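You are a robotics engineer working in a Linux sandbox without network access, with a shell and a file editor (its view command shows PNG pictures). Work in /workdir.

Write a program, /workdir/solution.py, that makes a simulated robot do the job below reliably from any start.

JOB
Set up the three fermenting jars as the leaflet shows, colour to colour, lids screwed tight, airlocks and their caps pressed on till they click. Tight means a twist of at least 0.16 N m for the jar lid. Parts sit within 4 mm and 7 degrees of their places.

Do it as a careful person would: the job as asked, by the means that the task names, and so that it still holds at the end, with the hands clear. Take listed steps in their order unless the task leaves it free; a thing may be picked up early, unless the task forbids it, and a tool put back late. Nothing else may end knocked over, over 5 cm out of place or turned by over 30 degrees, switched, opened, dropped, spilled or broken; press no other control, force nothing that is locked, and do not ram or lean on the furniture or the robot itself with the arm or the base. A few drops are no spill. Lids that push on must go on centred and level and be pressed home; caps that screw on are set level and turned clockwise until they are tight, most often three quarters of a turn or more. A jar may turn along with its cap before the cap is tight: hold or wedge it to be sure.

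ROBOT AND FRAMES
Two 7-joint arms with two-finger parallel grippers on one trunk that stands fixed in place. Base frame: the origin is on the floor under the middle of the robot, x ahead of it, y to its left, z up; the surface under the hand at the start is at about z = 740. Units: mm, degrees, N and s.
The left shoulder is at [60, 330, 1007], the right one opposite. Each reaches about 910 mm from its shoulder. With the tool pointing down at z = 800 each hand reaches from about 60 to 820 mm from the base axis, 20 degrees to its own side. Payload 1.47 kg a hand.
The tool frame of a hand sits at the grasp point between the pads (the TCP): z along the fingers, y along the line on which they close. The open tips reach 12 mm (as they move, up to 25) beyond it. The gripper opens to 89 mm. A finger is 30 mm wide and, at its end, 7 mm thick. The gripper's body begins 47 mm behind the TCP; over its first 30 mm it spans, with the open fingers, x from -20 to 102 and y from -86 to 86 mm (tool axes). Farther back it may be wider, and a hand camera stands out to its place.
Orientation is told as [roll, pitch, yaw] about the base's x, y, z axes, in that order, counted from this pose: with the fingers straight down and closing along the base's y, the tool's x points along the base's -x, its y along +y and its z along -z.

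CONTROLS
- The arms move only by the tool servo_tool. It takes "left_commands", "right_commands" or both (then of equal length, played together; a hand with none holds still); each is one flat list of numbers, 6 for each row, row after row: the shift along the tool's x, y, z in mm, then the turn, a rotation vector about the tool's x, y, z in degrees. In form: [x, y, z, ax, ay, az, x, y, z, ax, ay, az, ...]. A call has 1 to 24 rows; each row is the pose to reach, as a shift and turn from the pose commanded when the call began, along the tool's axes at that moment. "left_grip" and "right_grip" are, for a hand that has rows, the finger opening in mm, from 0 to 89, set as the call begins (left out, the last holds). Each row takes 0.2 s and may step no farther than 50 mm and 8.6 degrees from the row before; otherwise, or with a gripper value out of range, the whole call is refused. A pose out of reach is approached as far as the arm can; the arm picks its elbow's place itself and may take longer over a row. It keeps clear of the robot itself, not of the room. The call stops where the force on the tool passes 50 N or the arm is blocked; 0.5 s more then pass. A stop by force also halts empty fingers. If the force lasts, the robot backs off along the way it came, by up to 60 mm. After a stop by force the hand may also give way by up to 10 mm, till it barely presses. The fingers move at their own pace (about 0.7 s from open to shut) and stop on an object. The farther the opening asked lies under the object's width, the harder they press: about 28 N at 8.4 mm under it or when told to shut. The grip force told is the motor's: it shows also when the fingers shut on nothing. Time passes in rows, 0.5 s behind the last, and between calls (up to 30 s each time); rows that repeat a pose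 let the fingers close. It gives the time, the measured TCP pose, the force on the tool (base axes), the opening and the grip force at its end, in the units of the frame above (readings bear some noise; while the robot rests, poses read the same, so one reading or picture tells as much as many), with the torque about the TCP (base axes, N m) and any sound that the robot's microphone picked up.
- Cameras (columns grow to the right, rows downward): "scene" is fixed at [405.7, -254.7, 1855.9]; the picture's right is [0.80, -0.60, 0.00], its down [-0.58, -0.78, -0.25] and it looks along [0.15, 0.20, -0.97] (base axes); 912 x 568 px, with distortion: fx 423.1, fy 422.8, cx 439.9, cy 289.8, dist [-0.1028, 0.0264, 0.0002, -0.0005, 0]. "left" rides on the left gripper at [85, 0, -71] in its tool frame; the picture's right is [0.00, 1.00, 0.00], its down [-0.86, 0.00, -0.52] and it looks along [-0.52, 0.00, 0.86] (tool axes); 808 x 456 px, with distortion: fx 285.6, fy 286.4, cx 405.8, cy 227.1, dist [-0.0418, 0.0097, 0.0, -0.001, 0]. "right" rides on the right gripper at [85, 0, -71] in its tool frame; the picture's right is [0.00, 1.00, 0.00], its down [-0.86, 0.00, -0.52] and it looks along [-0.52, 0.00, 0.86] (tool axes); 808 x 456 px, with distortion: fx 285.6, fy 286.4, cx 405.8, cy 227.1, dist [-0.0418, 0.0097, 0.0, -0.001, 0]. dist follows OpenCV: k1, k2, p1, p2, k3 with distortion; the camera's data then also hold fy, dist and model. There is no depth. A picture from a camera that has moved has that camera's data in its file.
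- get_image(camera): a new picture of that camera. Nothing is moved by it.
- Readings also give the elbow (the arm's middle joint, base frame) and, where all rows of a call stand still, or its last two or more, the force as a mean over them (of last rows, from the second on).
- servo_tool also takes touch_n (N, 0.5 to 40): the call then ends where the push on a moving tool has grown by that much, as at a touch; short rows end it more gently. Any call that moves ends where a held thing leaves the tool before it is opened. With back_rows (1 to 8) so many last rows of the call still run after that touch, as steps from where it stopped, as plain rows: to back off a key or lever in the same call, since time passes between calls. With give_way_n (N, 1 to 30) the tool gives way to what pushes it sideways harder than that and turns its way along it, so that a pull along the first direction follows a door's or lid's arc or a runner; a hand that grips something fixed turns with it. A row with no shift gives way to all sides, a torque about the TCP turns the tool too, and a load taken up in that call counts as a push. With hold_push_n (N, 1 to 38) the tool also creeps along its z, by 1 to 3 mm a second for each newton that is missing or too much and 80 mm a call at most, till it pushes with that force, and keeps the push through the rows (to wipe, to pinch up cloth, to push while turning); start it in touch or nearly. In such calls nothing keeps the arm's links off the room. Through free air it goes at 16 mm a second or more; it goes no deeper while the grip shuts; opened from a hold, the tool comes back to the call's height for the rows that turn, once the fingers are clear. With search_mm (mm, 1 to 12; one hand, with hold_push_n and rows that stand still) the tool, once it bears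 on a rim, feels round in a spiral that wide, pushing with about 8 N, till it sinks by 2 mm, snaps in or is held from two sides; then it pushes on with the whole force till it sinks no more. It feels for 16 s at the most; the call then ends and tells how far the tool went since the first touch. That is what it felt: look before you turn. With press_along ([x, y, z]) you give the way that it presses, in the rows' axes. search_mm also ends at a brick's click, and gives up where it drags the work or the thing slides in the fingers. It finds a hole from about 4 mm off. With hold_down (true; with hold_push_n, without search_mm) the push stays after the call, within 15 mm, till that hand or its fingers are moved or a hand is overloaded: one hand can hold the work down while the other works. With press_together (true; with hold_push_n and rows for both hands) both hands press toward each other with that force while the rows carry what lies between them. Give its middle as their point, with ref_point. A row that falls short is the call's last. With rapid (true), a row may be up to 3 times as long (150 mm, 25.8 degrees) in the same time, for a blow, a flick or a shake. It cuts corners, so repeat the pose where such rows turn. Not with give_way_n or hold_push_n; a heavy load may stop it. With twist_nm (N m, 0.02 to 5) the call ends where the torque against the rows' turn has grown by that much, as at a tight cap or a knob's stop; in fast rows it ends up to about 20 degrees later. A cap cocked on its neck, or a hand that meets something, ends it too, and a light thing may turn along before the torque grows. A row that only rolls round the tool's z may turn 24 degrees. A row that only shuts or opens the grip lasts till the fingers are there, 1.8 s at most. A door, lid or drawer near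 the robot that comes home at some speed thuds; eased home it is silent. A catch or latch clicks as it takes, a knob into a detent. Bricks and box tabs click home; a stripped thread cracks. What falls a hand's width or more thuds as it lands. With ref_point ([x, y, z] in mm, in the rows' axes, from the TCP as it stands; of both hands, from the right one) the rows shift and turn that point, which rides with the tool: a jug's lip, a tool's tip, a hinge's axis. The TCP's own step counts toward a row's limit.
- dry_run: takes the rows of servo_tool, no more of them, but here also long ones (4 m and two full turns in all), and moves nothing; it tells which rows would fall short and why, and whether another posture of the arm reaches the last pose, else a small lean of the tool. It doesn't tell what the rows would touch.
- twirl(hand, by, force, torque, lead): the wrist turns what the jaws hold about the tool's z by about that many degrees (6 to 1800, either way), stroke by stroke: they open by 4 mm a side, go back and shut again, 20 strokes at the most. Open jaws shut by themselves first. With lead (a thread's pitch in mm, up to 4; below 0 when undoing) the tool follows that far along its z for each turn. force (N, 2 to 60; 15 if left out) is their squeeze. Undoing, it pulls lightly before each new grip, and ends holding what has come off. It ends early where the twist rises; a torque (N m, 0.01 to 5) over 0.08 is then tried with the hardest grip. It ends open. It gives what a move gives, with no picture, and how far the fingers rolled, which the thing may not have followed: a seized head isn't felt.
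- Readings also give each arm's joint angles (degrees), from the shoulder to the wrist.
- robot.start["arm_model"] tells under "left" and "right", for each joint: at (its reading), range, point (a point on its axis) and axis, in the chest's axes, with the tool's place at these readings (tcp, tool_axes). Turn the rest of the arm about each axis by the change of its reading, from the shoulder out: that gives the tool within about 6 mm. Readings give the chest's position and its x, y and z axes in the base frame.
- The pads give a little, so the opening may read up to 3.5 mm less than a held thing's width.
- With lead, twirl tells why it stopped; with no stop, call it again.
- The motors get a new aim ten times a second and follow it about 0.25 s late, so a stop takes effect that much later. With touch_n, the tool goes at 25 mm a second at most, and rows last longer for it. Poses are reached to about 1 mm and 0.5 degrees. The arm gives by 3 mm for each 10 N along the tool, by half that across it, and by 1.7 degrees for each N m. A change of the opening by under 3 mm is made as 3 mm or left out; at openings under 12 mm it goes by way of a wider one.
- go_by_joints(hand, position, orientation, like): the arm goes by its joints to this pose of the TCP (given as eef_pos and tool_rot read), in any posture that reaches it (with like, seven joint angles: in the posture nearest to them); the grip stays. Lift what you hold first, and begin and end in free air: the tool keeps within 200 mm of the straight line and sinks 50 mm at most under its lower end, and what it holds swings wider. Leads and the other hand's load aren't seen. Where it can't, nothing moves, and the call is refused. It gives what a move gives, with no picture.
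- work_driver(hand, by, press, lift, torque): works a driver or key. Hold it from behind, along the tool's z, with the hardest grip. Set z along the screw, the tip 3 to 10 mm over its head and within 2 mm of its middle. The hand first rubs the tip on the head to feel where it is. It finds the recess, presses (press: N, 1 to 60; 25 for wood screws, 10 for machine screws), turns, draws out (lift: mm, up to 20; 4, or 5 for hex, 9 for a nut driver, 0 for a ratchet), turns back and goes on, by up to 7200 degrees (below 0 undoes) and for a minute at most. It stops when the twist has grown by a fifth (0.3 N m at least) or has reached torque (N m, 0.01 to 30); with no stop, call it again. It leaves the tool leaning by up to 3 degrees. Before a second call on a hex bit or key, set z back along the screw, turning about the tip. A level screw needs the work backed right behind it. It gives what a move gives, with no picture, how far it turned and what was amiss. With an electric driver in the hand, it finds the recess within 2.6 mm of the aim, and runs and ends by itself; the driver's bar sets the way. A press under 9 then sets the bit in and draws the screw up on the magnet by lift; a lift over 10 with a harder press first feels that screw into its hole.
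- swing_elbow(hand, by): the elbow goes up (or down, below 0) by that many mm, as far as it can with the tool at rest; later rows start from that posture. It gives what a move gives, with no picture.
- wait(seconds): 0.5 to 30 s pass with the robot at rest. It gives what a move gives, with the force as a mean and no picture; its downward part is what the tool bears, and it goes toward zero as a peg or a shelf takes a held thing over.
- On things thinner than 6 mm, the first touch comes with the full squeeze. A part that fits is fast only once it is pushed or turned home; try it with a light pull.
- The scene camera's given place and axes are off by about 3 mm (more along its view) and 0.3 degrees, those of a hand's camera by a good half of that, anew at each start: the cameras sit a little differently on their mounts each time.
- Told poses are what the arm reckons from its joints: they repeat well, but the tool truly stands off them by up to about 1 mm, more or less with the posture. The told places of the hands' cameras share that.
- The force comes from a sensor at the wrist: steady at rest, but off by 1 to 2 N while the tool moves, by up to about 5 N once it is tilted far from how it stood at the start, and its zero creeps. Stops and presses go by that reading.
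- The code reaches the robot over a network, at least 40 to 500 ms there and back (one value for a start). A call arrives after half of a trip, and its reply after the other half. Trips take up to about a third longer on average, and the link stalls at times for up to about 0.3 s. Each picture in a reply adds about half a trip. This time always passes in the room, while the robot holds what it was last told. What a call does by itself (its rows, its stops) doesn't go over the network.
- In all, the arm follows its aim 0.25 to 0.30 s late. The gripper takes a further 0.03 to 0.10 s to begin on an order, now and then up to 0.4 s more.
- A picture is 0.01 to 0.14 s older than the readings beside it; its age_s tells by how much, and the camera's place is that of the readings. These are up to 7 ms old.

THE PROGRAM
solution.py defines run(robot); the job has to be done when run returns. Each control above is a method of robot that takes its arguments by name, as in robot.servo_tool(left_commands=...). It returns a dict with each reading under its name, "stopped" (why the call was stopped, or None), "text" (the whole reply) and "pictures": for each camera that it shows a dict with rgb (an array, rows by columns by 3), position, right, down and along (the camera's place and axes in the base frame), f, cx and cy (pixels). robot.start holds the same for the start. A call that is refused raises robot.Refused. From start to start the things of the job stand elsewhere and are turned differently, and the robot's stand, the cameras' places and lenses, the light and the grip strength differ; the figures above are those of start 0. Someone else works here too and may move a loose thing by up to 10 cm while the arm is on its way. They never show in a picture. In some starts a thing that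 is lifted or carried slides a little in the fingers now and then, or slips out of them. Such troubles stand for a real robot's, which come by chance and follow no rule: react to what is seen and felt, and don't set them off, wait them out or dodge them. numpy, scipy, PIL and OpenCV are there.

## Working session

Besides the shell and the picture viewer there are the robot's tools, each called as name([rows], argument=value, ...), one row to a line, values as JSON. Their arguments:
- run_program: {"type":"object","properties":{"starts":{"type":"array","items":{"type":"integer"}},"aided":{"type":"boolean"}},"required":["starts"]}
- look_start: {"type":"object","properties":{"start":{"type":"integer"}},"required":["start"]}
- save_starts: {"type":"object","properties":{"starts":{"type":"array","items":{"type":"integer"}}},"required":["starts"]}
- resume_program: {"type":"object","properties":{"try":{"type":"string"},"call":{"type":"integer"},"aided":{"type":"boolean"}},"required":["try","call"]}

Start 0 reads:
clock: 0.0
left_eef_pos: [461.1, 191.8, 993.2]
left_tool_rot: [-0.1, 0.1, 0.0]
left_wrist_force: [0.0, 0.0, 0.0]
left_moment: [0.0, 0.0, 0.0]
left_opening: 88.7
left_finger_force: 0.1
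left_joint angles: [37.8, -10.0, -17.7, 122.8, -3.2, 66.7, -158.3]
left_elbow: [67.9, 344.0, 1304.1]
right_eef_pos: [408.8, -217.4, 1094.4]
right_tool_rot: [0.0, 0.0, 0.0]
right_wrist_force: [0.0, 0.0, 0.0]
right_moment: [0.0, 0.0, 0.0]
right_opening: 88.7
right_finger_force: 0.1
right_joint angles: [80.2, -34.5, -44.5, 116.0, -23.4, 90.1, -138.8]
right_elbow: [73.0, -469.1, 1269.9]
chest position: [0.1, -0.0, 1007.2]
chest axes: [[1.0, 0.0004, 0.0], [-0.0004, 1.0, 0.0], [0.0, 0.0, 1.0]]
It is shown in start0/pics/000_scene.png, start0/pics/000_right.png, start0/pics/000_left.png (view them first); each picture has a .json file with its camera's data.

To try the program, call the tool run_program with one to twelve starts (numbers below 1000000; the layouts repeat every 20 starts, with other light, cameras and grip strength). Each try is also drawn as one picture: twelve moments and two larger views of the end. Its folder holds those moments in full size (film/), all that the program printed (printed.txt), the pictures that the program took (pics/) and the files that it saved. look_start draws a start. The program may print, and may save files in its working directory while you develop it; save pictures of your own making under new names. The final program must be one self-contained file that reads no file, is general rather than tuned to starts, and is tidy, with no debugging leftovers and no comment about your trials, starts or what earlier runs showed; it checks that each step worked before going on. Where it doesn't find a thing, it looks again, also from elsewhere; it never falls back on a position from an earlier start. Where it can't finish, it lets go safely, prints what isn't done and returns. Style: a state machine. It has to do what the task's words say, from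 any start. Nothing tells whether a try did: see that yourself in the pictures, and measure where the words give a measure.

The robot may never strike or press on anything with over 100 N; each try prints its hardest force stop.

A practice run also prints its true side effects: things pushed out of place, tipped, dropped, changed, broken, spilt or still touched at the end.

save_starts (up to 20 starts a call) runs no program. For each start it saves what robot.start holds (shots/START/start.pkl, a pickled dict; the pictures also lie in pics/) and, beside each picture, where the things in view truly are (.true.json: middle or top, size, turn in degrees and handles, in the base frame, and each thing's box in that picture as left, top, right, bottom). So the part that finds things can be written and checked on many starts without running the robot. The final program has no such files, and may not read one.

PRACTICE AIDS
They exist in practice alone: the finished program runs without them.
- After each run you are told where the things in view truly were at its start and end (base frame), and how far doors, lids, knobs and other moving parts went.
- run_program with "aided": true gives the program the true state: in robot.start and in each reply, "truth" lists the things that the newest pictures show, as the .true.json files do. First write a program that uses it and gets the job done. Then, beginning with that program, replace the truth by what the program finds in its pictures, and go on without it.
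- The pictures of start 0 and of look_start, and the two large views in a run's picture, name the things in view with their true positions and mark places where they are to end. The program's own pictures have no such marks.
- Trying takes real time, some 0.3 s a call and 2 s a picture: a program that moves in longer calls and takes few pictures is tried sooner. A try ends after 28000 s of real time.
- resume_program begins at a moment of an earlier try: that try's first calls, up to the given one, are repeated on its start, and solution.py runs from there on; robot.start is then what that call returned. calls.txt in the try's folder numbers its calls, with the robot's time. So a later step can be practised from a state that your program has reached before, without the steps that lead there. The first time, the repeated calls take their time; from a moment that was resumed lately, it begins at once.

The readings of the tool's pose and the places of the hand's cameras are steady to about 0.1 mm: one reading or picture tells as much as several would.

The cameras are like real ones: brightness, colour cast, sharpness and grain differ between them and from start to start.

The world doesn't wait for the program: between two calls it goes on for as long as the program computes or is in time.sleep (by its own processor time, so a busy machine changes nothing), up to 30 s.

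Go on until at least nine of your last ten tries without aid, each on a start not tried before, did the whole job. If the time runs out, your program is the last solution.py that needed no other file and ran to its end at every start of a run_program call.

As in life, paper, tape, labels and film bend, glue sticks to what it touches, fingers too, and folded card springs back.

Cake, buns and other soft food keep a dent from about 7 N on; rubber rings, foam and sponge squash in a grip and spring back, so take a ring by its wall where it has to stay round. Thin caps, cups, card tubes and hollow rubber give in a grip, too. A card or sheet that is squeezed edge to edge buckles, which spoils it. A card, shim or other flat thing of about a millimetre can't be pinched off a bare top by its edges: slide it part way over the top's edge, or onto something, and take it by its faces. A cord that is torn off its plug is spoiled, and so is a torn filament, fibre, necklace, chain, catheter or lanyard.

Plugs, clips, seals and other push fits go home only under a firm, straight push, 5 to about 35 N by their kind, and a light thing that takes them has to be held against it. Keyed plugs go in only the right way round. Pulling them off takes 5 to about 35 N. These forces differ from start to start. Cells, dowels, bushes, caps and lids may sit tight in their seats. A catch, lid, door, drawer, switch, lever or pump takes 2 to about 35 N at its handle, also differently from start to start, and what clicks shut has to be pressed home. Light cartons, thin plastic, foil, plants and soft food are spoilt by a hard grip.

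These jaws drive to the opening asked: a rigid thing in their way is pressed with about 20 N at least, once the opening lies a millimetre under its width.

```bash
cd /workdir; ls -laR . | head -50; cat start0/pics/*.json; nproc; free -g; python3 -c "import numpy, scipy, cv2; print(numpy.__version__, scipy.__version__, cv2.__version__)"
```

```text
.:
total 16
drwxr-xr-x  4 agent agent 4096 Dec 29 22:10 .
drwxr-xr-x 22 root  root  4096 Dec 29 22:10 ..
drwxr-xr-x  2 agent agent 4096 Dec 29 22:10 pics
drwxr-xr-x  3 agent agent 4096 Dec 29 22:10 start0

./pics:
total 8
drwxr-xr-x 2 agent agent 4096 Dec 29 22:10 .
drwxr-xr-x 4 agent agent 4096 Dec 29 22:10 ..

./start0:
total 12
drwxr-xr-x 3 agent agent 4096 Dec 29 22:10 .
drwxr-xr-x 4 agent agent 4096 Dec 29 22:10 ..
drwxr-xr-x 2 agent agent 4096 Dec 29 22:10 pics

./start0/pics:
total 1508
drwxr-xr-x 2 agent agent   4096 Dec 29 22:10 .
drwxr-xr-x 3 agent agent   4096 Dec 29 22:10 ..
-rw-r--r-- 1 agent agent    270 Jan  1  1970 000_left.json
-rw-r--r-- 1 agent agent 412194 Jan  1  1970 000_left.png
-rw-r--r-- 1 agent agent    270 Jan  1  1970 000_right.json
-rw-r--r-- 1 agent agent 425333 Jan  1  1970 000_right.png
-rw-r--r-- 1 agent agent    274 Jan  1  1970 000_scene.json
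-rw-r--r-- 1 agent agent 682753 Jan  1  1970 000_scene.png
{"position": [376.2, 191.3, 1063.3], "right": [0.0005, 1.0, -0.0002], "down": [0.8563, -0.0003, 0.5166], "along": [0.5166, -0.0005, -0.8563], "f": 285.6, "cx": 405.8, "cy": 227.1, "fy": 286.4, "dist": [-0.0418, 0.0097, 0.0, -0.001, 0], "model": "radial", "age_s": 0.015}{"position": [324.1, -217.1, 1164.1], "right": [0.0018, 1.0, 0.0009], "down": [0.8555, -0.0019, 0.5178], "along": [0.5178, -0.0002, -0.8555], "f": 285.6, "cx": 405.8, "cy": 227.1, "fy": 286.4, "dist": [-0.0418, 0.0097, 0.0, -0.001, 0], "model": "radial", "age_s": 0.036}{"position": [405.7, -254.7, 1855.9], "right": [0.8015, -0.598, 0.0], "down": [-0.5789, -0.7758, -0.2512], "along": [0.1502, 0.2013, -0.9679], "f": 423.1, "cx": 439.9, "cy": 289.8, "fy": 422.8, "dist": [-0.1028, 0.0264, 0.0002, -0.0005, 0], "model": "radial", "age_s": 0.08}2
               total        used        free      shared  buff/cache   available
Mem:               3           0           3           0           0           3
Swap:              0           0           0
2.3.5 1.16.1 4.12.0
```

View /workdir/start0/pics/000_scene.png

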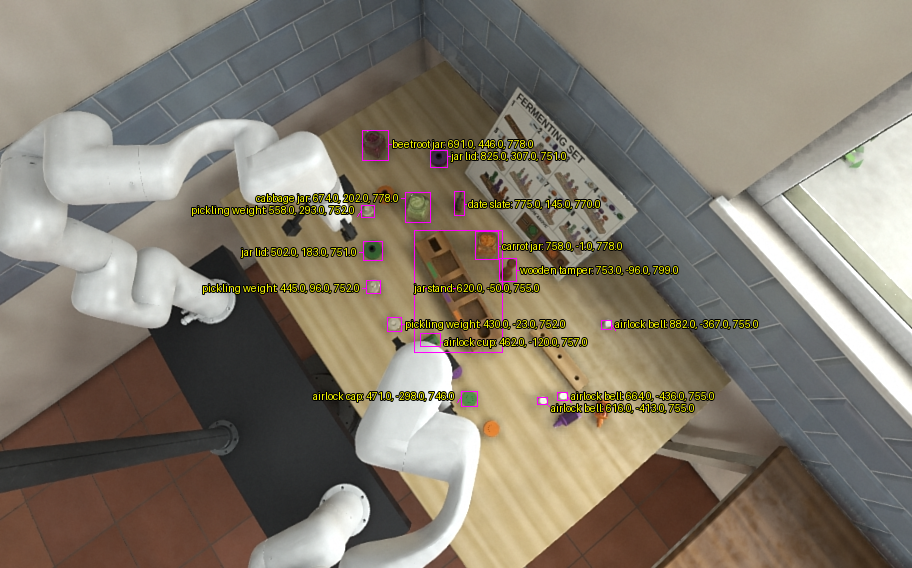

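View /workdir/start0/pics/000_left.png

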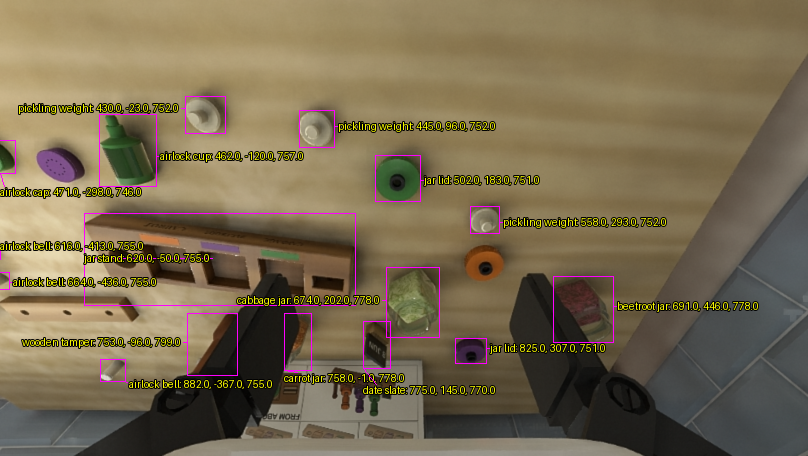

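View /workdir/start0/pics/000_right.png

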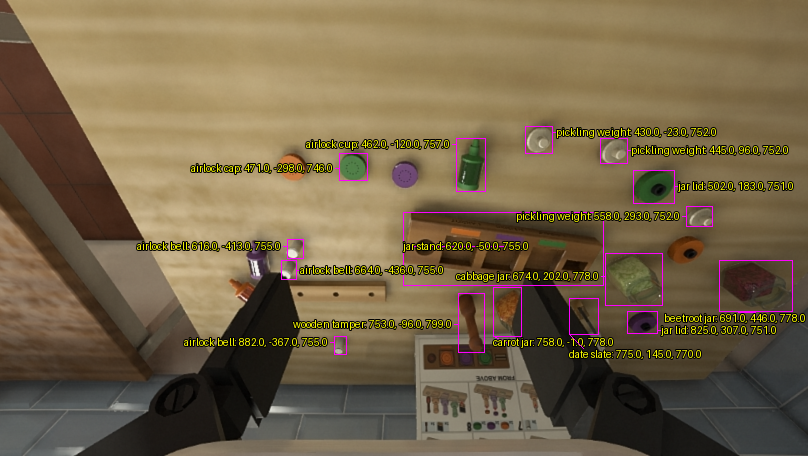

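save_starts(starts=[0,1,2,3,4,5,6,7,8,9,10,11,12,13,14,15,16,17,18,19])

```text
shots/0: start.pkl, pics/000_scene.true.json, pics/000_right.true.json, pics/000_left.true.json
shots/1: start.pkl, pics/000_scene.true.json, pics/000_right.true.json, pics/000_left.true.json
shots/2: start.pkl, pics/000_scene.true.json, pics/000_right.true.json, pics/000_left.true.json
shots/3: start.pkl, pics/000_scene.true.json, pics/000_right.true.json, pics/000_left.true.json
shots/4: start.pkl, pics/000_scene.true.json, pics/000_right.true.json, pics/000_left.true.json
shots/5: start.pkl, pics/000_scene.true.json, pics/000_right.true.json, pics/000_left.true.json
shots/6: start.pkl, pics/000_scene.true.json, pics/000_right.true.json, pics/000_left.true.json
shots/7: start.pkl, pics/000_scene.true.json, pics/000_right.true.json, pics/000_left.true.json
shots/8: start.pkl, pics/000_scene.true.json, pics/000_right.true.json, pics/000_left.true.json
shots/9: start.pkl, pics/000_scene.true.json, pics/000_right.true.json, pics/000_left.true.json
shots/10: start.pkl, pics/000_scene.true.json, pics/000_right.true.json, pics/000_left.true.json
shots/11: start.pkl, pics/000_scene.true.json, pics/000_right.true.json, pics/000_left.true.json
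shots/12: start.pkl, pics/000_scene.true.json, pics/000_right.true.json, pics/000_left.true.json
shots/13: start.pkl, pics/000_scene.true.json, pics/000_right.true.json, pics/000_left.true.json
shots/14: start.pkl, pics/000_scene.true.json, pics/000_right.true.json, pics/000_left.true.json
shots/15: start.pkl, pics/000_scene.true.json, pics/000_right.true.json, pics/000_left.true.json
shots/16: start.pkl, pics/000_scene.true.json, pics/000_right.true.json, pics/000_left.true.json
shots/17: start.pkl, pics/000_scene.true.json, pics/000_right.true.json, pics/000_left.true.json
shots/18: start.pkl, pics/000_scene.true.json, pics/000_right.true.json, pics/000_left.true.json
shots/19: start.pkl, pics/000_scene.true.json, pics/000_right.true.json, pics/000_left.true.json
```

```bash
cd /workdir; ls -R shots/0; cat shots/0/pics/000_scene.true.json; echo; python3 -c "
import pickle
d=pickle.load(open('shots/0/start.pkl','rb'))
for k,v in d.items():
    if k=='pictures':
        for c,p in v.items(): print(c,{a:(b if a!='rgb' else b.shape) for a,b in p.items()})
    else: print(k,':',v)
"
```

```text
shots/0:
pics
start.pkl

shots/0/pics:
000_left.json
000_left.png
000_left.true.json
000_right.json
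000_right.png
000_right.true.json
000_scene.json
000_scene.png
000_scene.true.json
{"time_s": 0.0, "things": [{"name": "jar stand", "centre": [620.0, -50.0, 755.0], "size": [336.0, 90.0, 30.0], "yaw": -99.0, "tilt": 0, "foot_top_z": [740.0, 770.0], "box": [414, 230, 502, 352]}, {"name": "cabbage jar", "centre": [674.0, 202.0, 778.0], "size": [56.0, 56.0, 76.0], "yaw": 33.0, "tilt": 0, "foot_top_z": [740.0, 816.0], "box": [405, 192, 430, 222]}, {"name": "pickling weight", "centre": [445.0, 96.0, 752.0], "size": [36.0, 36.0, 25.0], "yaw": 11.0, "tilt": 0, "foot_top_z": [740.0, 765.0], "box": [366, 280, 380, 293]}, {"name": "airlock bell", "centre": [882.0, -367.0, 755.0], "size": [19.0, 19.0, 31.0], "yaw": -69.0, "tilt": 0, "foot_top_z": [740.0, 771.0], "box": [601, 320, 611, 329]}, {"name": "beetroot jar", "centre": [691.0, 446.0, 778.0], "size": [56.0, 56.0, 76.0], "yaw": -64.0, "tilt": 0, "foot_top_z": [740.0, 816.0], "box": [362, 130, 388, 160]}, {"name": "pickling weight", "centre": [430.0, -23.0, 752.0], "size": [36.0, 36.0, 25.0], "yaw": 109.0, "tilt": 0, "foot_top_z": [740.0, 765.0], "box": [387, 317, 401, 331]}, {"name": "airlock bell", "centre": [616.0, -413.0, 755.0], "size": [19.0, 19.0, 31.0], "yaw": -128.0, "tilt": 0, "foot_top_z": [740.0, 771.0], "box": [537, 397, 547, 404]}, {"name": "carrot jar", "centre": [758.0, -1.0, 778.0], "size": [56.0, 56.0, 76.0], "yaw": -42.0, "tilt": 0, "foot_top_z": [740.0, 816.0], "box": [475, 231, 498, 259]}, {"name": "pickling weight", "centre": [558.0, 293.0, 752.0], "size": [36.0, 36.0, 25.0], "yaw": -50.0, "tilt": 0, "foot_top_z": [740.0, 765.0], "box": [361, 205, 374, 217]}, {"name": "airlock bell", "centre": [664.0, -436.0, 755.0], "size": [19.0, 19.0, 31.0], "yaw": 3.0, "tilt": 0, "foot_top_z": [740.0, 771.0], "box": [557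, 392, 567, 400]}, {"name": "wooden tamper", "centre": [753.0, -96.0, 799.0], "size": [30.0, 30.0, 117.0], "yaw": -30.0, "tilt": 0, "foot_top_z": [740.0, 857.0], "box": [499, 258, 516, 281]}, {"name": "date slate", "centre": [775.0, 145.0, 770.0], "size": [46.0, 20.0, 60.0], "yaw": 38.0, "tilt": 0, "foot_top_z": [740.0, 800.0], "box": [454, 191, 464, 215]}, {"name": "jar lid", "centre": [502.0, 183.0, 751.0], "size": [52.0, 52.0, 23.0], "yaw": -68.0, "tilt": 0, "foot_top_z": [740.0, 763.0], "box": [363, 241, 382, 260]}, {"name": "airlock cup", "centre": [462.0, -120.0, 757.0], "size": [34.0, 34.0, 72.0], "yaw": 176.0, "tilt": 90, "foot_top_z": [740.0, 774.0], "box": [420, 333, 440, 346]}, {"name": "airlock cap", "centre": [471.0, -298.0, 746.0], "size": [40.0, 40.0, 12.0], "yaw": 0.0, "tilt": 0, "foot_top_z": [740.0, 752.0], "box": [461, 391, 477, 406]}, {"name": "jar lid", "centre": [825.0, 307.0, 751.0], "size": [52.0, 52.0, 23.0], "yaw": 68.0, "tilt": 0, "foot_top_z": [740.0, 763.0], "box": [430, 150, 447, 167]}]}
stopped : None
text : clock: 0.0
left_eef_pos: [461.1, 191.8, 993.2]
left_tool_rot: [-0.1, 0.1, 0.0]
left_wrist_force: [0.0, 0.0, 0.0]
left_moment: [0.0, 0.0, 0.0]
left_opening: 88.7
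left_finger_force: 0.1
left_joint angles: [37.8, -10.0, -17.7, 122.8, -3.2, 66.7, -158.3]
left_elbow: [67.9, 344.0, 1304.1]
right_eef_pos: [408.8, -217.4, 1094.4]
right_tool_rot: [0.0, 0.0, 0.0]
right_wrist_force: [0.0, 0.0, 0.0]
right_moment: [0.0, 0.0, 0.0]
right_opening: 88.7
right_finger_force: 0.1
right_joint angles: [80.2, -34.5, -44.5, 116.0, -23.4, 90.1, -138.8]
right_elbow: [73.0, -469.1, 1269.9]
chest position: [0.1, -0.0, 1007.2]
chest axes: [[1.0, 0.0004, 0.0], [-0.0004, 1.0, 0.0], [0.0, 0.0, 1.0]]
clock : 0.0
left_eef_pos : [461.1, 191.8, 993.2]
left_tool_rot : [-0.1, 0.1, 0.0]
left_wrist_force : [0.0, 0.0, 0.0]
left_moment : [0.0, 0.0, 0.0]
left_opening : 88.7
left_finger_force : 0.1
left_joint angles : [37.8, -10.0, -17.7, 122.8, -3.2, 66.7, -158.3]
left_elbow : [67.9, 344.0, 1304.1]
right_eef_pos : [408.8, -217.4, 1094.4]
right_tool_rot : [0.0, 0.0, 0.0]
right_wrist_force : [0.0, 0.0, 0.0]
right_moment : [0.0, 0.0, 0.0]
right_opening : 88.7
right_finger_force : 0.1
right_joint angles : [80.2, -34.5, -44.5, 116.0, -23.4, 90.1, -138.8]
right_elbow : [73.0, -469.1, 1269.9]
chest position : [0.1, -0.0, 1007.2]
chest axes : [[1.0, 0.0004, 0.0], [-0.0004, 1.0, 0.0], [0.0, 0.0, 1.0]]
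scene {'position': array([ 405.7, -254.7, 1855.9]), 'right': array([ 0.8015, -0.598 ,  0.    ]), 'down': array([-0.5789, -0.7758, -0.2512]), 'along': array([ 0.1502,  0.2013, -0.9679]), 'f': 423.1, 'cx': 439.9, 'cy': 289.8, 'fy': 422.8, 'dist': array([-0.1028,  0.0264,  0.0002, -0.0005,  0.    ]), 'model': 'radial', 'age_s': 0.08, 'rgb': (568, 912, 3)}
right {'position': array([ 324.1, -217.1, 1164.1]), 'right': array([1.8e-03, 1.0e+00, 9.0e-04]), 'down': array([ 0.8555, -0.0019,  0.5178]), 'along': array([ 5.178e-01, -2.000e-04, -8.555e-01]), 'f': 285.6, 'cx': 405.8, 'cy': 227.1, 'fy': 286.4, 'dist': array([-0.0418,  0.0097,  0.    , -0.001 ,  0.    ]), 'model': 'radial', 'age_s': 0.036, 'rgb': (456, 808, 3)}
left {'position': array([ 376.2,  191.3, 1063.3]), 'right': array([ 5.e-04,  1.e+00, -2.e-04]), 'down': array([ 8.563e-01, -3.000e-04,  5.166e-01]), 'along': array([ 5.166e-01, -5.000e-04, -8.563e-01]), 'f': 285.6, 'cx': 405.8, 'cy': 227.1, 'fy': 286.4, 'dist': array([-0.0418,  0.0097,  0.    , -0.001 ,  0.    ]), 'model': 'radial', 'age_s': 0.015, 'rgb': (456, 808, 3)}
arm_model : {'left': {'at': [37.79, -9.99, -17.66, 122.84, -3.15, 66.75, -158.34], 'range': [[-175.0, 175.0], [-116.0, 118.0], [-175.0, 175.0], [-3.0, 181.0], [-175.0, 175.0], [-95.0, 178.0], [-175.0, 175.0]], 'point': [[60.0, 330.0, 0.0], [60.0, 330.0, 0.0], [19.8, 361.1, 288.6], [68.5, 343.5, 297.2], [390.9, 220.1, 232.9], [390.9, 220.1, 232.9], [461.5, 191.9, 135.9]], 'axis': [[0.0, 0.0, -1.0], [0.6128, 0.7902, 0.0], [0.1371, -0.1063, -0.9848], [0.3478, 0.9361, -0.0526], [-0.8536, 0.3394, 0.3953], [0.3686, 0.9296, -0.0021], [0.0012, 0.0018, 1.0]], 'slides': [False, False, False, False, False, False, False], 'tcp': [461.3, 191.7, -13.9], 'tool_axes': [[-1.0, -0.0005, 0.0012], [-0.0005, 1.0, -0.0018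], [-0.0012, -0.0018, -1.0]]}, 'right': {'at': [80.19, -34.47, -44.54, 116.02, -23.44, 90.07, -138.84], 'range': [[-175.0, 175.0], [-116.0, 118.0], [-175.0, 175.0], [-3.0, 181.0], [-175.0, 175.0], [-95.0, 178.0], [-175.0, 175.0]], 'point': [[60.0, -330.0, 0.0], [60.0, -330.0, 0.0], [31.7, -493.4, 241.5], [73.3, -469.3, 262.7], [351.5, -267.4, 334.2], [351.5, -267.4, 334.2], [408.8, -217.5, 237.2]], 'axis': [[0.0, 0.0, 1.0], [-0.9854, 0.1705, 0.0], [-0.0965, -0.5578, 0.8244], [-0.6037, 0.6913, 0.3971], [0.7535, 0.6575, 0.0009], [-0.6575, 0.7535, -0.0007], [0.0003, -0.0007, -1.0]], 'slides': [False, False, False, False, False, False, False], 'tcp': [408.9, -217.6, 87.4], 'tool_axes': [[-1.0, 0.0008, -0.0003], [0.0009, 1.0, -0.0007], [0.0003, -0.0007, -1.0]]}}
```

View /workdir/shots/0/pics/000_scene.png

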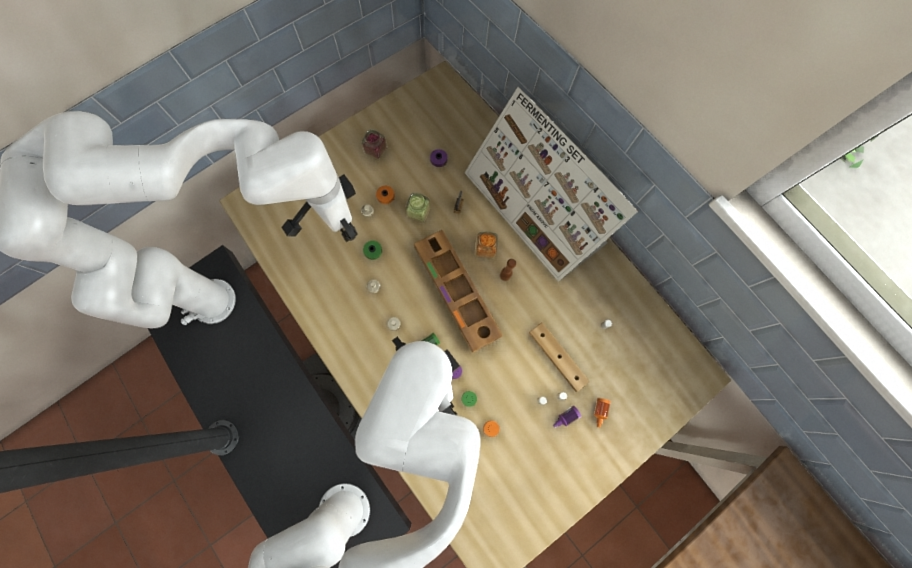

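```bash
cd /workdir; cat > dump.py <<'E'
import json,sys,pickle
for s in map(int,sys.argv[1:]):
    seen={}
    for c in ('scene','left','right'):
        for t in json.load(open(f'shots/{s}/pics/000_{c}.true.json'))['things']:
            seen[(t['name'],tuple(t['centre']))]=t
    d=pickle.load(open(f'shots/{s}/start.pkl','rb'))
    print('==',s,d['left_eef_pos'],d['right_eef_pos'],d['chest position'],d['pictures']['scene']['position'])
    for k in sorted(seen):
        t=seen[k]; print('  ',t['name'],t['centre'],t['size'],t['yaw'],t['tilt'],t['foot_top_z'],{a:b for a,b in t.items() if a not in('name','centre','size','yaw','tilt','foot_top_z','box')} or '')
E
python3 dump.py 0 1 2 3 4 5
python3 -c "
from PIL import Image
ims=[Image.open(f'shots/{s}/pics/000_scene.png') for s in range(20)]
for k in range(0,20,4):
    W=Image.new('RGB',(912*2,568*2))
    for i in range(4): W.paste(ims[k+i],((i%2)*912,(i//2)*568))
    W.save(f'pics/sheet{k}.png')
"
```

```text
== 0 [461.1, 191.8, 993.2] [408.8, -217.4, 1094.4] [0.1, -0.0, 1007.2] [ 405.7 -254.7 1855.9]
   airlock bell [616.0, -413.0, 755.0] [19.0, 19.0, 31.0] -128.0 0 [740.0, 771.0] 
   airlock bell [664.0, -436.0, 755.0] [19.0, 19.0, 31.0] 3.0 0 [740.0, 771.0] 
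   airlock bell [882.0, -367.0, 755.0] [19.0, 19.0, 31.0] -69.0 0 [740.0, 771.0] 
   airlock cap [471.0, -298.0, 746.0] [40.0, 40.0, 12.0] 0.0 0 [740.0, 752.0] 
   airlock cup [462.0, -120.0, 757.0] [34.0, 34.0, 72.0] 176.0 90 [740.0, 774.0] 
   beetroot jar [691.0, 446.0, 778.0] [56.0, 56.0, 76.0] -64.0 0 [740.0, 816.0] 
   cabbage jar [674.0, 202.0, 778.0] [56.0, 56.0, 76.0] 33.0 0 [740.0, 816.0] 
   carrot jar [758.0, -1.0, 778.0] [56.0, 56.0, 76.0] -42.0 0 [740.0, 816.0] 
   date slate [775.0, 145.0, 770.0] [46.0, 20.0, 60.0] 38.0 0 [740.0, 800.0] 
   jar lid [502.0, 183.0, 751.0] [52.0, 52.0, 23.0] -68.0 0 [740.0, 763.0] 
   jar lid [825.0, 307.0, 751.0] [52.0, 52.0, 23.0] 68.0 0 [740.0, 763.0] 
   jar stand [620.0, -50.0, 755.0] [336.0, 90.0, 30.0] -99.0 0 [740.0, 770.0] 
   pickling weight [430.0, -23.0, 752.0] [36.0, 36.0, 25.0] 109.0 0 [740.0, 765.0] 
   pickling weight [445.0, 96.0, 752.0] [36.0, 36.0, 25.0] 11.0 0 [740.0, 765.0] 
   pickling weight [558.0, 293.0, 752.0] [36.0, 36.0, 25.0] -50.0 0 [740.0, 765.0] 
   wooden tamper [753.0, -96.0, 799.0] [30.0, 30.0, 117.0] -30.0 0 [740.0, 857.0] 
== 1 [424.4, 184.4, 1019.4] [419.3, -195.3, 1041.2] [-0.2, 0.0, 1007.0] [ 281.3 -223.7 1840.5]
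   airlock bell [783.0, -495.0, 755.0] [19.0, 19.0, 31.0] 142.0 0 [740.0, 771.0] 
   airlock bell [805.0, -324.0, 755.0] [19.0, 19.0, 31.0] 45.0 0 [740.0, 771.0] 
   airlock bell [825.0, -505.0, 755.0] [19.0, 19.0, 31.0] -137.0 0 [740.0, 771.0] 
   airlock cap [502.0, -531.0, 746.0] [40.0, 40.0, 12.0] 172.0 0 [740.0, 752.0] 
   airlock cup [406.0, -284.0, 757.0] [34.0, 34.0, 72.0] -105.0 90 [740.0, 774.0] 
   beetroot jar [718.0, 305.0, 778.0] [56.0, 56.0, 76.0] -52.0 0 [740.0, 816.0] 
   cabbage jar [861.0, 293.0, 778.0] [56.0, 56.0, 76.0] -110.0 0 [740.0, 816.0] 
   carrot jar [429.0, 80.0, 778.0] [56.0, 56.0, 76.0] -157.0 0 [740.0, 816.0] 
   date slate [492.0, -92.0, 770.0] [46.0, 20.0, 60.0] -74.0 0 [740.0, 800.0] 
   jar lid [528.0, 209.0, 751.0] [52.0, 52.0, 23.0] -76.0 0 [740.0, 763.0] 
   jar lid [724.0, -63.0, 751.0] [52.0, 52.0, 23.0] -49.0 0 [740.0, 763.0] 
   jar stand [590.0, -100.0, 755.0] [336.0, 90.0, 30.0] -90.0 0 [740.0, 770.0] 
   pickling weight [487.0, -19.0, 752.0] [36.0, 36.0, 25.0] 151.0 0 [740.0, 765.0] 
   pickling weight [658.0, 145.0, 752.0] [36.0, 36.0, 25.0] -124.0 0 [740.0, 765.0] 
   pickling weight [743.0, 131.0, 752.0] [36.0, 36.0, 25.0] -48.0 0 [740.0, 765.0] 
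   wooden tamper [607.0, -430.0, 799.0] [30.0, 30.0, 117.0] 144.0 0 [740.0, 857.0] 
== 2 [432.1, 165.9, 1005.8] [421.5, -190.3, 1014.7] [0.1, 0.1, 1007.1] [ 306.8 -312.8 1874.6]
   airlock bell [473.0, -585.0, 755.0] [19.0, 19.0, 31.0] 157.0 0 [740.0, 771.0] 
   airlock bell [490.0, -214.0, 755.0] [19.0, 19.0, 31.0] 138.0 0 [740.0, 771.0] 
   airlock bell [703.0, -157.0, 755.0] [19.0, 19.0, 31.0] 10.0 0 [740.0, 771.0] 
   airlock cap [533.0, -481.0, 746.0] [40.0, 40.0, 12.0] -143.0 0 [740.0, 752.0] 
   airlock cup [381.0, -299.0, 757.0] [34.0, 34.0, 72.0] -98.0 90 [740.0, 774.0] 
   beetroot jar [631.0, 306.0, 778.0] [56.0, 56.0, 76.0] -159.0 0 [740.0, 816.0] 
   cabbage jar [716.0, 230.0, 778.0] [56.0, 56.0, 76.0] -1.0 0 [740.0, 816.0] 
   carrot jar [640.0, 142.0, 778.0] [56.0, 56.0, 76.0] 5.0 0 [740.0, 816.0] 
   date slate [780.0, -23.0, 770.0] [46.0, 20.0, 60.0] -50.0 0 [740.0, 800.0] 
   jar lid [673.0, 51.0, 751.0] [52.0, 52.0, 23.0] -177.0 0 [740.0, 763.0] 
   jar lid [740.0, 144.0, 751.0] [52.0, 52.0, 23.0] 57.0 0 [740.0, 763.0] 
   jar stand [581.0, -142.0, 755.0] [336.0, 90.0, 30.0] -91.0 0 [740.0, 770.0] 
   pickling weight [533.0, 342.0, 752.0] [36.0, 36.0, 25.0] 145.0 0 [740.0, 765.0] 
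   pickling weight [759.0, -90.0, 752.0] [36.0, 36.0, 25.0] -83.0 0 [740.0, 765.0] 
   pickling weight [897.0, 235.0, 752.0] [36.0, 36.0, 25.0] -1.0 0 [740.0, 765.0] 
   wooden tamper [465.0, -347.0, 799.0] [30.0, 30.0, 117.0] 83.0 0 [740.0, 857.0] 
== 3 [459.7, 252.8, 987.2] [436.9, -153.5, 1067.5] [0.0, 0.3, 1006.9] [ 304.5  136.2 1883.5]
   airlock bell [628.0, -323.0, 755.0] [19.0, 19.0, 31.0] -136.0 0 [740.0, 771.0] 
   airlock bell [671.0, -562.0, 755.0] [19.0, 19.0, 31.0] 164.0 0 [740.0, 771.0] 
   airlock bell [796.0, -105.0, 755.0] [19.0, 19.0, 31.0] 119.0 0 [740.0, 771.0] 
   airlock cap [806.0, -307.0, 746.0] [40.0, 40.0, 12.0] -97.0 0 [740.0, 752.0] 
   airlock cup [423.0, -279.0, 757.0] [34.0, 34.0, 72.0] 88.0 90 [740.0, 774.0] 
   beetroot jar [693.0, 238.0, 778.0] [56.0, 56.0, 76.0] -99.0 0 [740.0, 816.0] 
   cabbage jar [590.0, 363.0, 778.0] [56.0, 56.0, 76.0] 169.0 0 [740.0, 816.0] 
   carrot jar [792.0, 361.0, 778.0] [56.0, 56.0, 76.0] 8.0 0 [740.0, 816.0] 
   date slate [655.0, -142.0, 770.0] [46.0, 20.0, 60.0] -55.0 0 [740.0, 800.0] 
   jar lid [561.0, 440.0, 751.0] [52.0, 52.0, 23.0] -180.0 0 [740.0, 763.0] 
   jar lid [755.0, 154.0, 751.0] [52.0, 52.0, 23.0] 12.0 0 [740.0, 763.0] 
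   jar stand [595.0, 102.0, 755.0] [336.0, 90.0, 30.0] -91.0 0 [740.0, 770.0] 
   pickling weight [341.0, 147.0, 752.0] [36.0, 36.0, 25.0] 16.0 0 [740.0, 765.0] 
   pickling weight [692.0, 317.0, 752.0] [36.0, 36.0, 25.0] 178.0 0 [740.0, 765.0] 
   pickling weight [701.0, 404.0, 752.0] [36.0, 36.0, 25.0] 75.0 0 [740.0, 765.0] 
   wooden tamper [717.0, -97.0, 799.0] [30.0, 30.0, 117.0] -8.0 0 [740.0, 857.0] 
== 4 [431.4, 168.3, 1071.6] [417.3, -201.1, 1054.7] [-0.3, 0.0, 1007.2] [ 353.5 -872.5 1573.8]
   airlock bell [566.0, -503.0, 755.0] [19.0, 19.0, 31.0] -63.0 0 [740.0, 771.0] 
   airlock bell [589.0, -226.0, 755.0] [19.0, 19.0, 31.0] 153.0 0 [740.0, 771.0] 
   airlock bell [774.0, -60.0, 755.0] [19.0, 19.0, 31.0] -162.0 0 [740.0, 771.0] 
   airlock cap [470.0, -307.0, 746.0] [40.0, 40.0, 12.0] -44.0 0 [740.0, 752.0] 
   airlock cup [626.0, -90.0, 757.0] [34.0, 34.0, 72.0] 129.0 90 [740.0, 774.0] 
   beetroot jar [763.0, 389.0, 778.0] [56.0, 56.0, 76.0] 143.0 0 [740.0, 816.0] 
   cabbage jar [593.0, 169.0, 778.0] [56.0, 56.0, 76.0] 70.0 0 [740.0, 816.0] 
   carrot jar [662.0, 436.0, 778.0] [56.0, 56.0, 76.0] 146.0 0 [740.0, 816.0] 
   date slate [730.0, 191.0, 770.0] [46.0, 20.0, 60.0] 125.0 0 [740.0, 800.0] 
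   jar lid [450.0, 375.0, 751.0] [52.0, 52.0, 23.0] -114.0 0 [740.0, 763.0] 
   jar lid [521.0, 255.0, 751.0] [52.0, 52.0, 23.0] 90.0 0 [740.0, 763.0] 
   jar stand [521.0, 27.0, 755.0] [336.0, 90.0, 30.0] 4.0 0 [740.0, 770.0] 
   pickling weight [510.0, 158.0, 752.0] [36.0, 36.0, 25.0] -56.0 0 [740.0, 765.0] 
   pickling weight [606.0, 278.0, 752.0] [36.0, 36.0, 25.0] -79.0 0 [740.0, 765.0] 
   pickling weight [796.0, 190.0, 752.0] [36.0, 36.0, 25.0] -166.0 0 [740.0, 765.0] 
   wooden tamper [624.0, -289.0, 799.0] [30.0, 30.0, 117.0] -63.0 0 [740.0, 857.0] 
== 5 [422.8, 188.9, 1059.6] [428.6, -174.2, 1073.5] [-0.1, -0.0, 1007.1] [ 228.8 -117.7 1847.4]
   airlock bell [471.0, -464.0, 755.0] [19.0, 19.0, 31.0] -93.0 0 [740.0, 771.0] 
   airlock bell [643.0, -563.0, 755.0] [19.0, 19.0, 31.0] -162.0 0 [740.0, 771.0] 
   airlock bell [708.0, -74.0, 755.0] [19.0, 19.0, 31.0] 18.0 0 [740.0, 771.0] 
   airlock cap [650.0, -634.0, 746.0] [40.0, 40.0, 12.0] -133.0 0 [740.0, 752.0] 
   airlock cup [507.0, -566.0, 757.0] [34.0, 34.0, 72.0] -112.0 90 [740.0, 774.0] 
   beetroot jar [660.0, 346.0, 778.0] [56.0, 56.0, 76.0] -85.0 0 [740.0, 816.0] 
   cabbage jar [667.0, 85.0, 778.0] [56.0, 56.0, 76.0] -118.0 0 [740.0, 816.0] 
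   carrot jar [865.0, 225.0, 778.0] [56.0, 56.0, 76.0] -133.0 0 [740.0, 816.0] 
   date slate [791.0, -375.0, 770.0] [46.0, 20.0, 60.0] -44.0 0 [740.0, 800.0] 
   jar lid [706.0, 212.0, 751.0] [52.0, 52.0, 23.0] 168.0 0 [740.0, 763.0] 
   jar lid [726.0, -5.0, 751.0] [52.0, 52.0, 23.0] 163.0 0 [740.0, 763.0] 
   jar stand [579.0, -193.0, 755.0] [336.0, 90.0, 30.0] -92.0 0 [740.0, 770.0] 
   pickling weight [418.0, 211.0, 752.0] [36.0, 36.0, 25.0] -29.0 0 [740.0, 765.0] 
   pickling weight [466.0, 95.0, 752.0] [36.0, 36.0, 25.0] 117.0 0 [740.0, 765.0] 
   pickling weight [476.0, -20.0, 752.0] [36.0, 36.0, 25.0] 78.0 0 [740.0, 765.0] 
   wooden tamper [672.0, -128.0, 799.0] [30.0, 30.0, 117.0] -96.0 0 [740.0, 857.0] 
```

View /workdir/pics/sheet0.png

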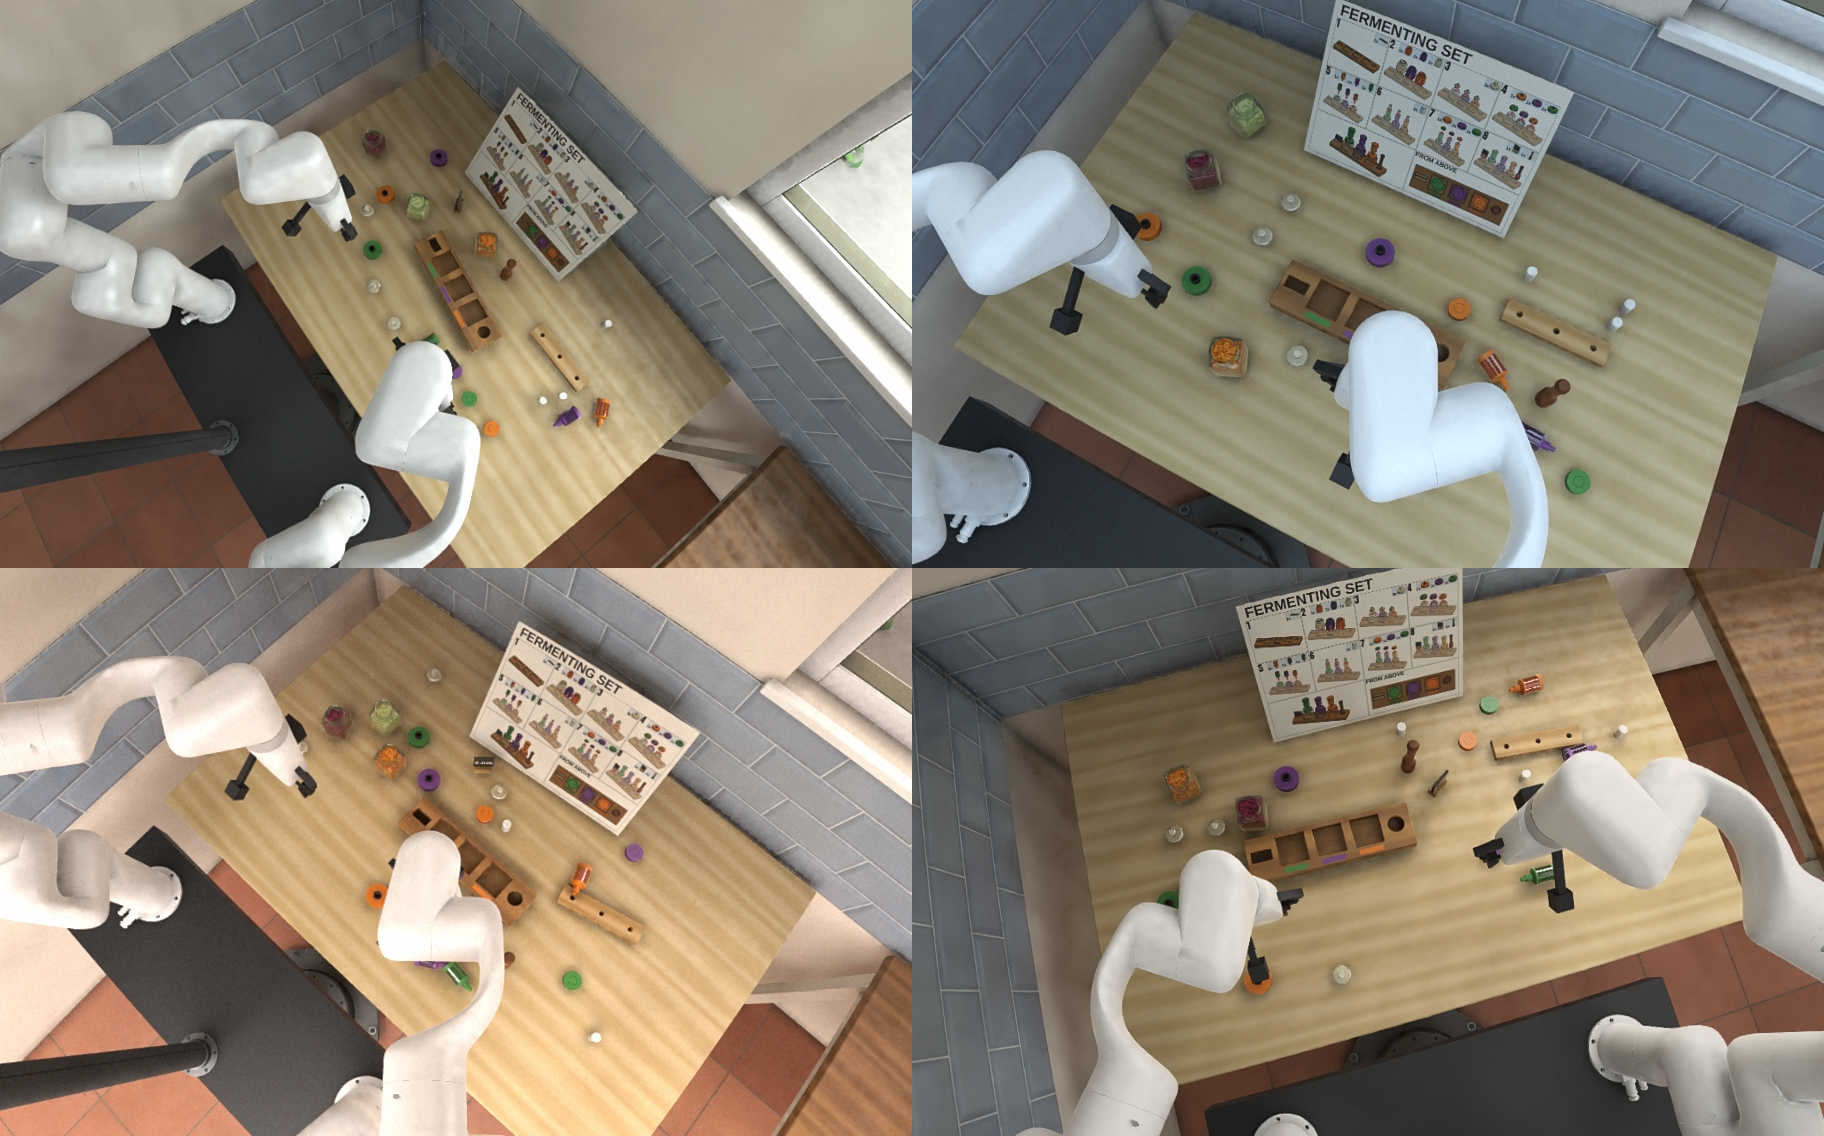

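View /workdir/pics/sheet4.png

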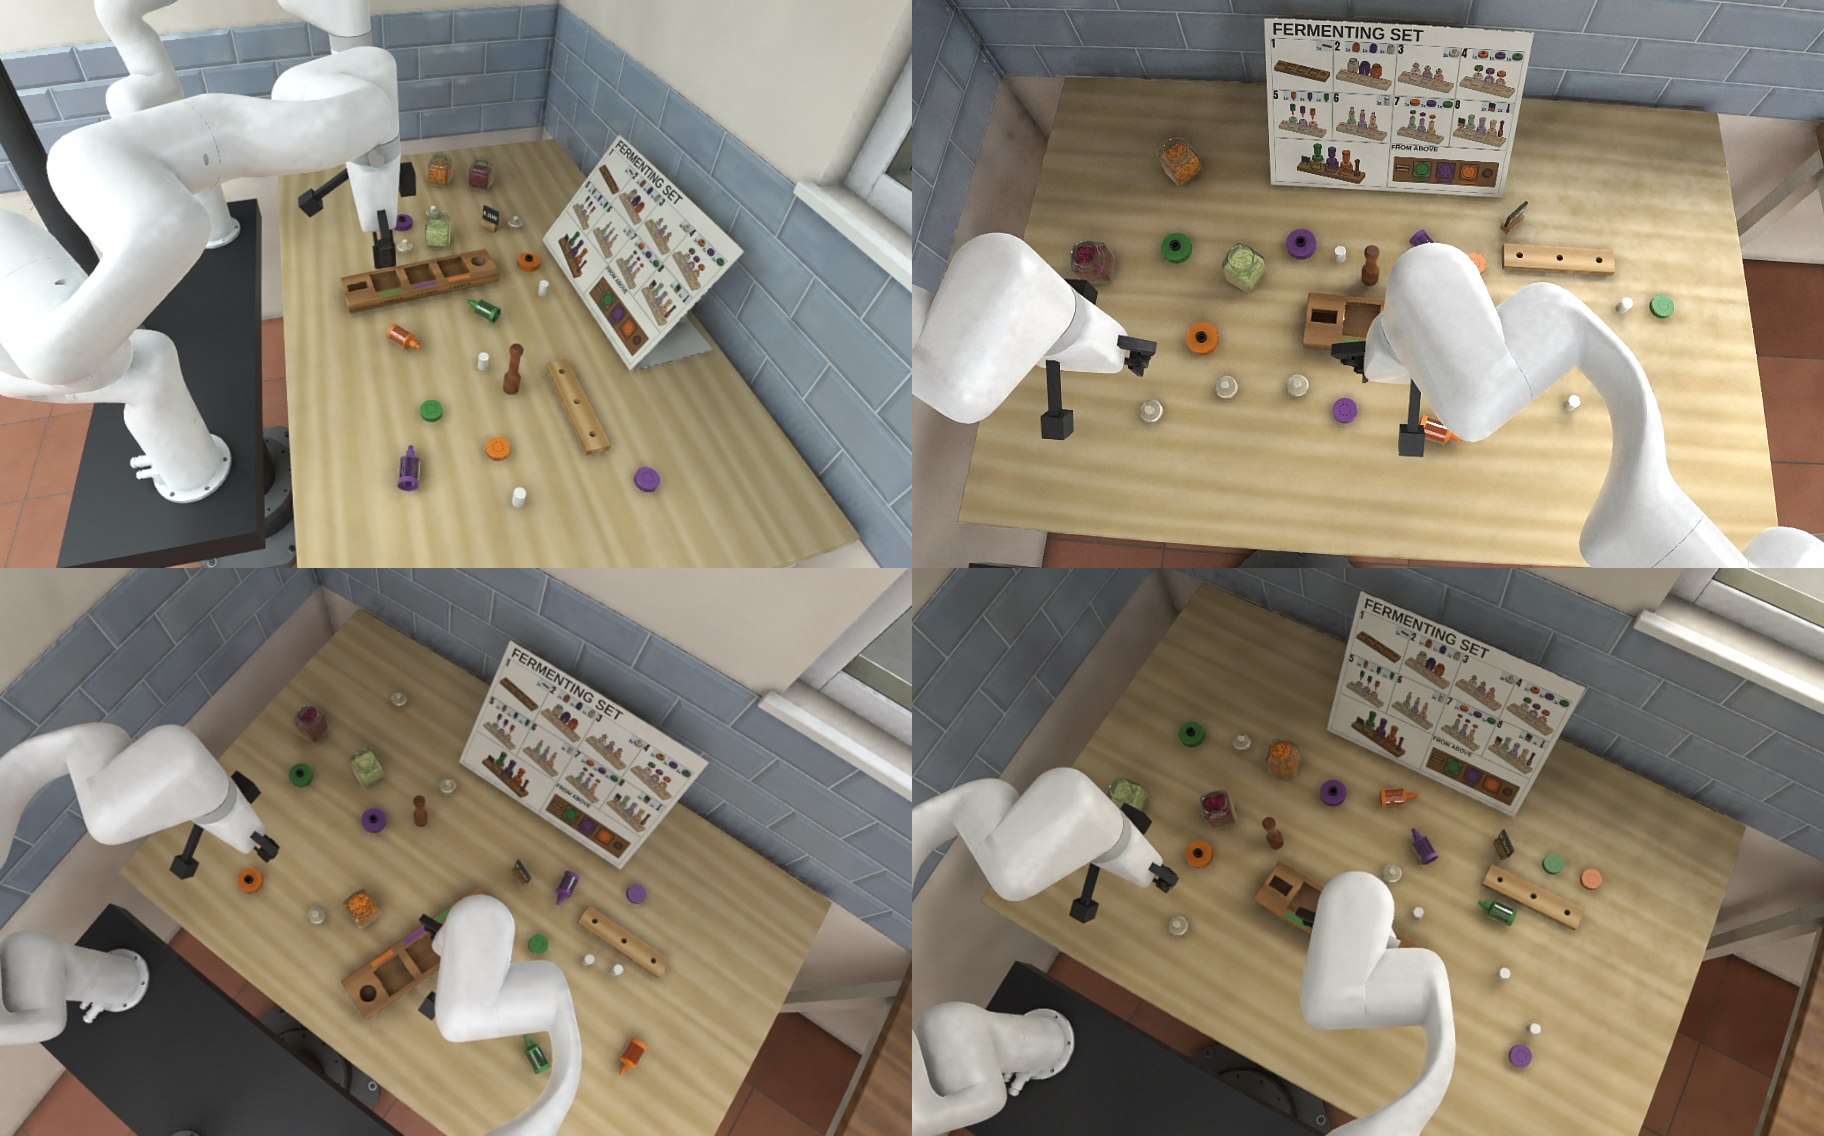

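```bash
cd /workdir; python3 - <<'E'
import json,pickle,collections,numpy as np
R=collections.defaultdict(list)
for s in range(20):
    seen={}
    for c in ('scene','left','right'):
        for t in json.load(open(f'shots/{s}/pics/000_{c}.true.json'))['things']:
            seen[(t['name'],tuple(t['centre']))]=t
    for t in seen.values():
        R[t['name']].append(t['centre']+[t['yaw'],t['tilt'],s]+t['size'])
        if t['name']=='jar stand': print(s,t['centre'],t['yaw'],len(seen))
for k,v in R.items():
    v=np.array(v); print(k,len(v),v[:,:3].min(0),v[:,:3].max(0),set(v[:,4]),set(map(tuple,v[:,6:].tolist())))
E
python3 -c "
from PIL import Image
ims=[Image.open(f'shots/{s}/pics/000_scene.png') for s in range(8,20)]
W=Image.new('RGB',(608*3,379*4))
for i in range(12): W.paste(ims[i].resize((608,379),Image.LANCZOS),((i%3)*608,(i//3)*379))
W.save(f'pics/sheetb.png')
"
```

```text
0 [620.0, -50.0, 755.0] -99.0 16
1 [590.0, -100.0, 755.0] -90.0 16
2 [581.0, -142.0, 755.0] -91.0 16
3 [595.0, 102.0, 755.0] -91.0 16
4 [521.0, 27.0, 755.0] 4.0 16
5 [579.0, -193.0, 755.0] -92.0 16
6 [475.0, -140.0, 755.0] 161.0 16
7 [507.0, -60.0, 755.0] -94.0 16
8 [533.0, -67.0, 755.0] -94.0 16
9 [468.0, -25.0, 755.0] 0.0 16
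10 [598.0, 2.0, 755.0] -89.0 16
11 [499.0, -185.0, 755.0] 2.0 16
12 [486.0, -72.0, 755.0] 6.0 16
13 [517.0, -60.0, 755.0] -2.0 16
14 [590.0, 0.0, 755.0] -90.0 16
15 [590.0, -88.0, 755.0] -90.0 16
16 [578.0, -25.0, 755.0] -92.0 16
17 [599.0, -79.0, 755.0] -83.0 16
18 [569.0, 68.0, 755.0] -91.0 16
19 [645.0, 65.0, 755.0] -4.0 16
jar stand 20 [ 468. -193.  755.] [645. 102. 755.] {np.float64(0.0)} {(336.0, 90.0, 30.0)}
cabbage jar 20 [358. -47. 778.] [861. 434. 778.] {np.float64(0.0)} {(56.0, 56.0, 76.0)}
pickling weight 60 [341. -96. 752.] [926. 566. 752.] {np.float64(0.0)} {(36.0, 36.0, 25.0)}
airlock bell 60 [ 396. -585.  755.] [882.  92. 755.] {np.float64(0.0)} {(19.0, 19.0, 31.0)}
beetroot jar 20 [547. 110. 778.] [806. 477. 778.] {np.float64(0.0)} {(56.0, 56.0, 76.0)}
carrot jar 20 [429.  -1. 778.] [894. 460. 778.] {np.float64(0.0)} {(56.0, 56.0, 76.0)}
wooden tamper 20 [ 431. -430.  799.] [794. 207. 799.] {np.float64(0.0)} {(30.0, 30.0, 117.0)}
date slate 20 [ 391. -375.  770.] [791. 312. 770.] {np.float64(0.0)} {(46.0, 20.0, 60.0)}
jar lid 40 [342. -63. 751.] [917. 451. 751.] {np.float64(0.0)} {(52.0, 52.0, 23.0)}
airlock cup 20 [ 381. -580.  757.] [839. -31. 757.] {np.float64(90.0)} {(34.0, 34.0, 72.0)}
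airlock cap 20 [ 389. -634.  746.] [ 855. -145.  746.] {np.float64(0.0)} {(40.0, 40.0, 12.0)}
```

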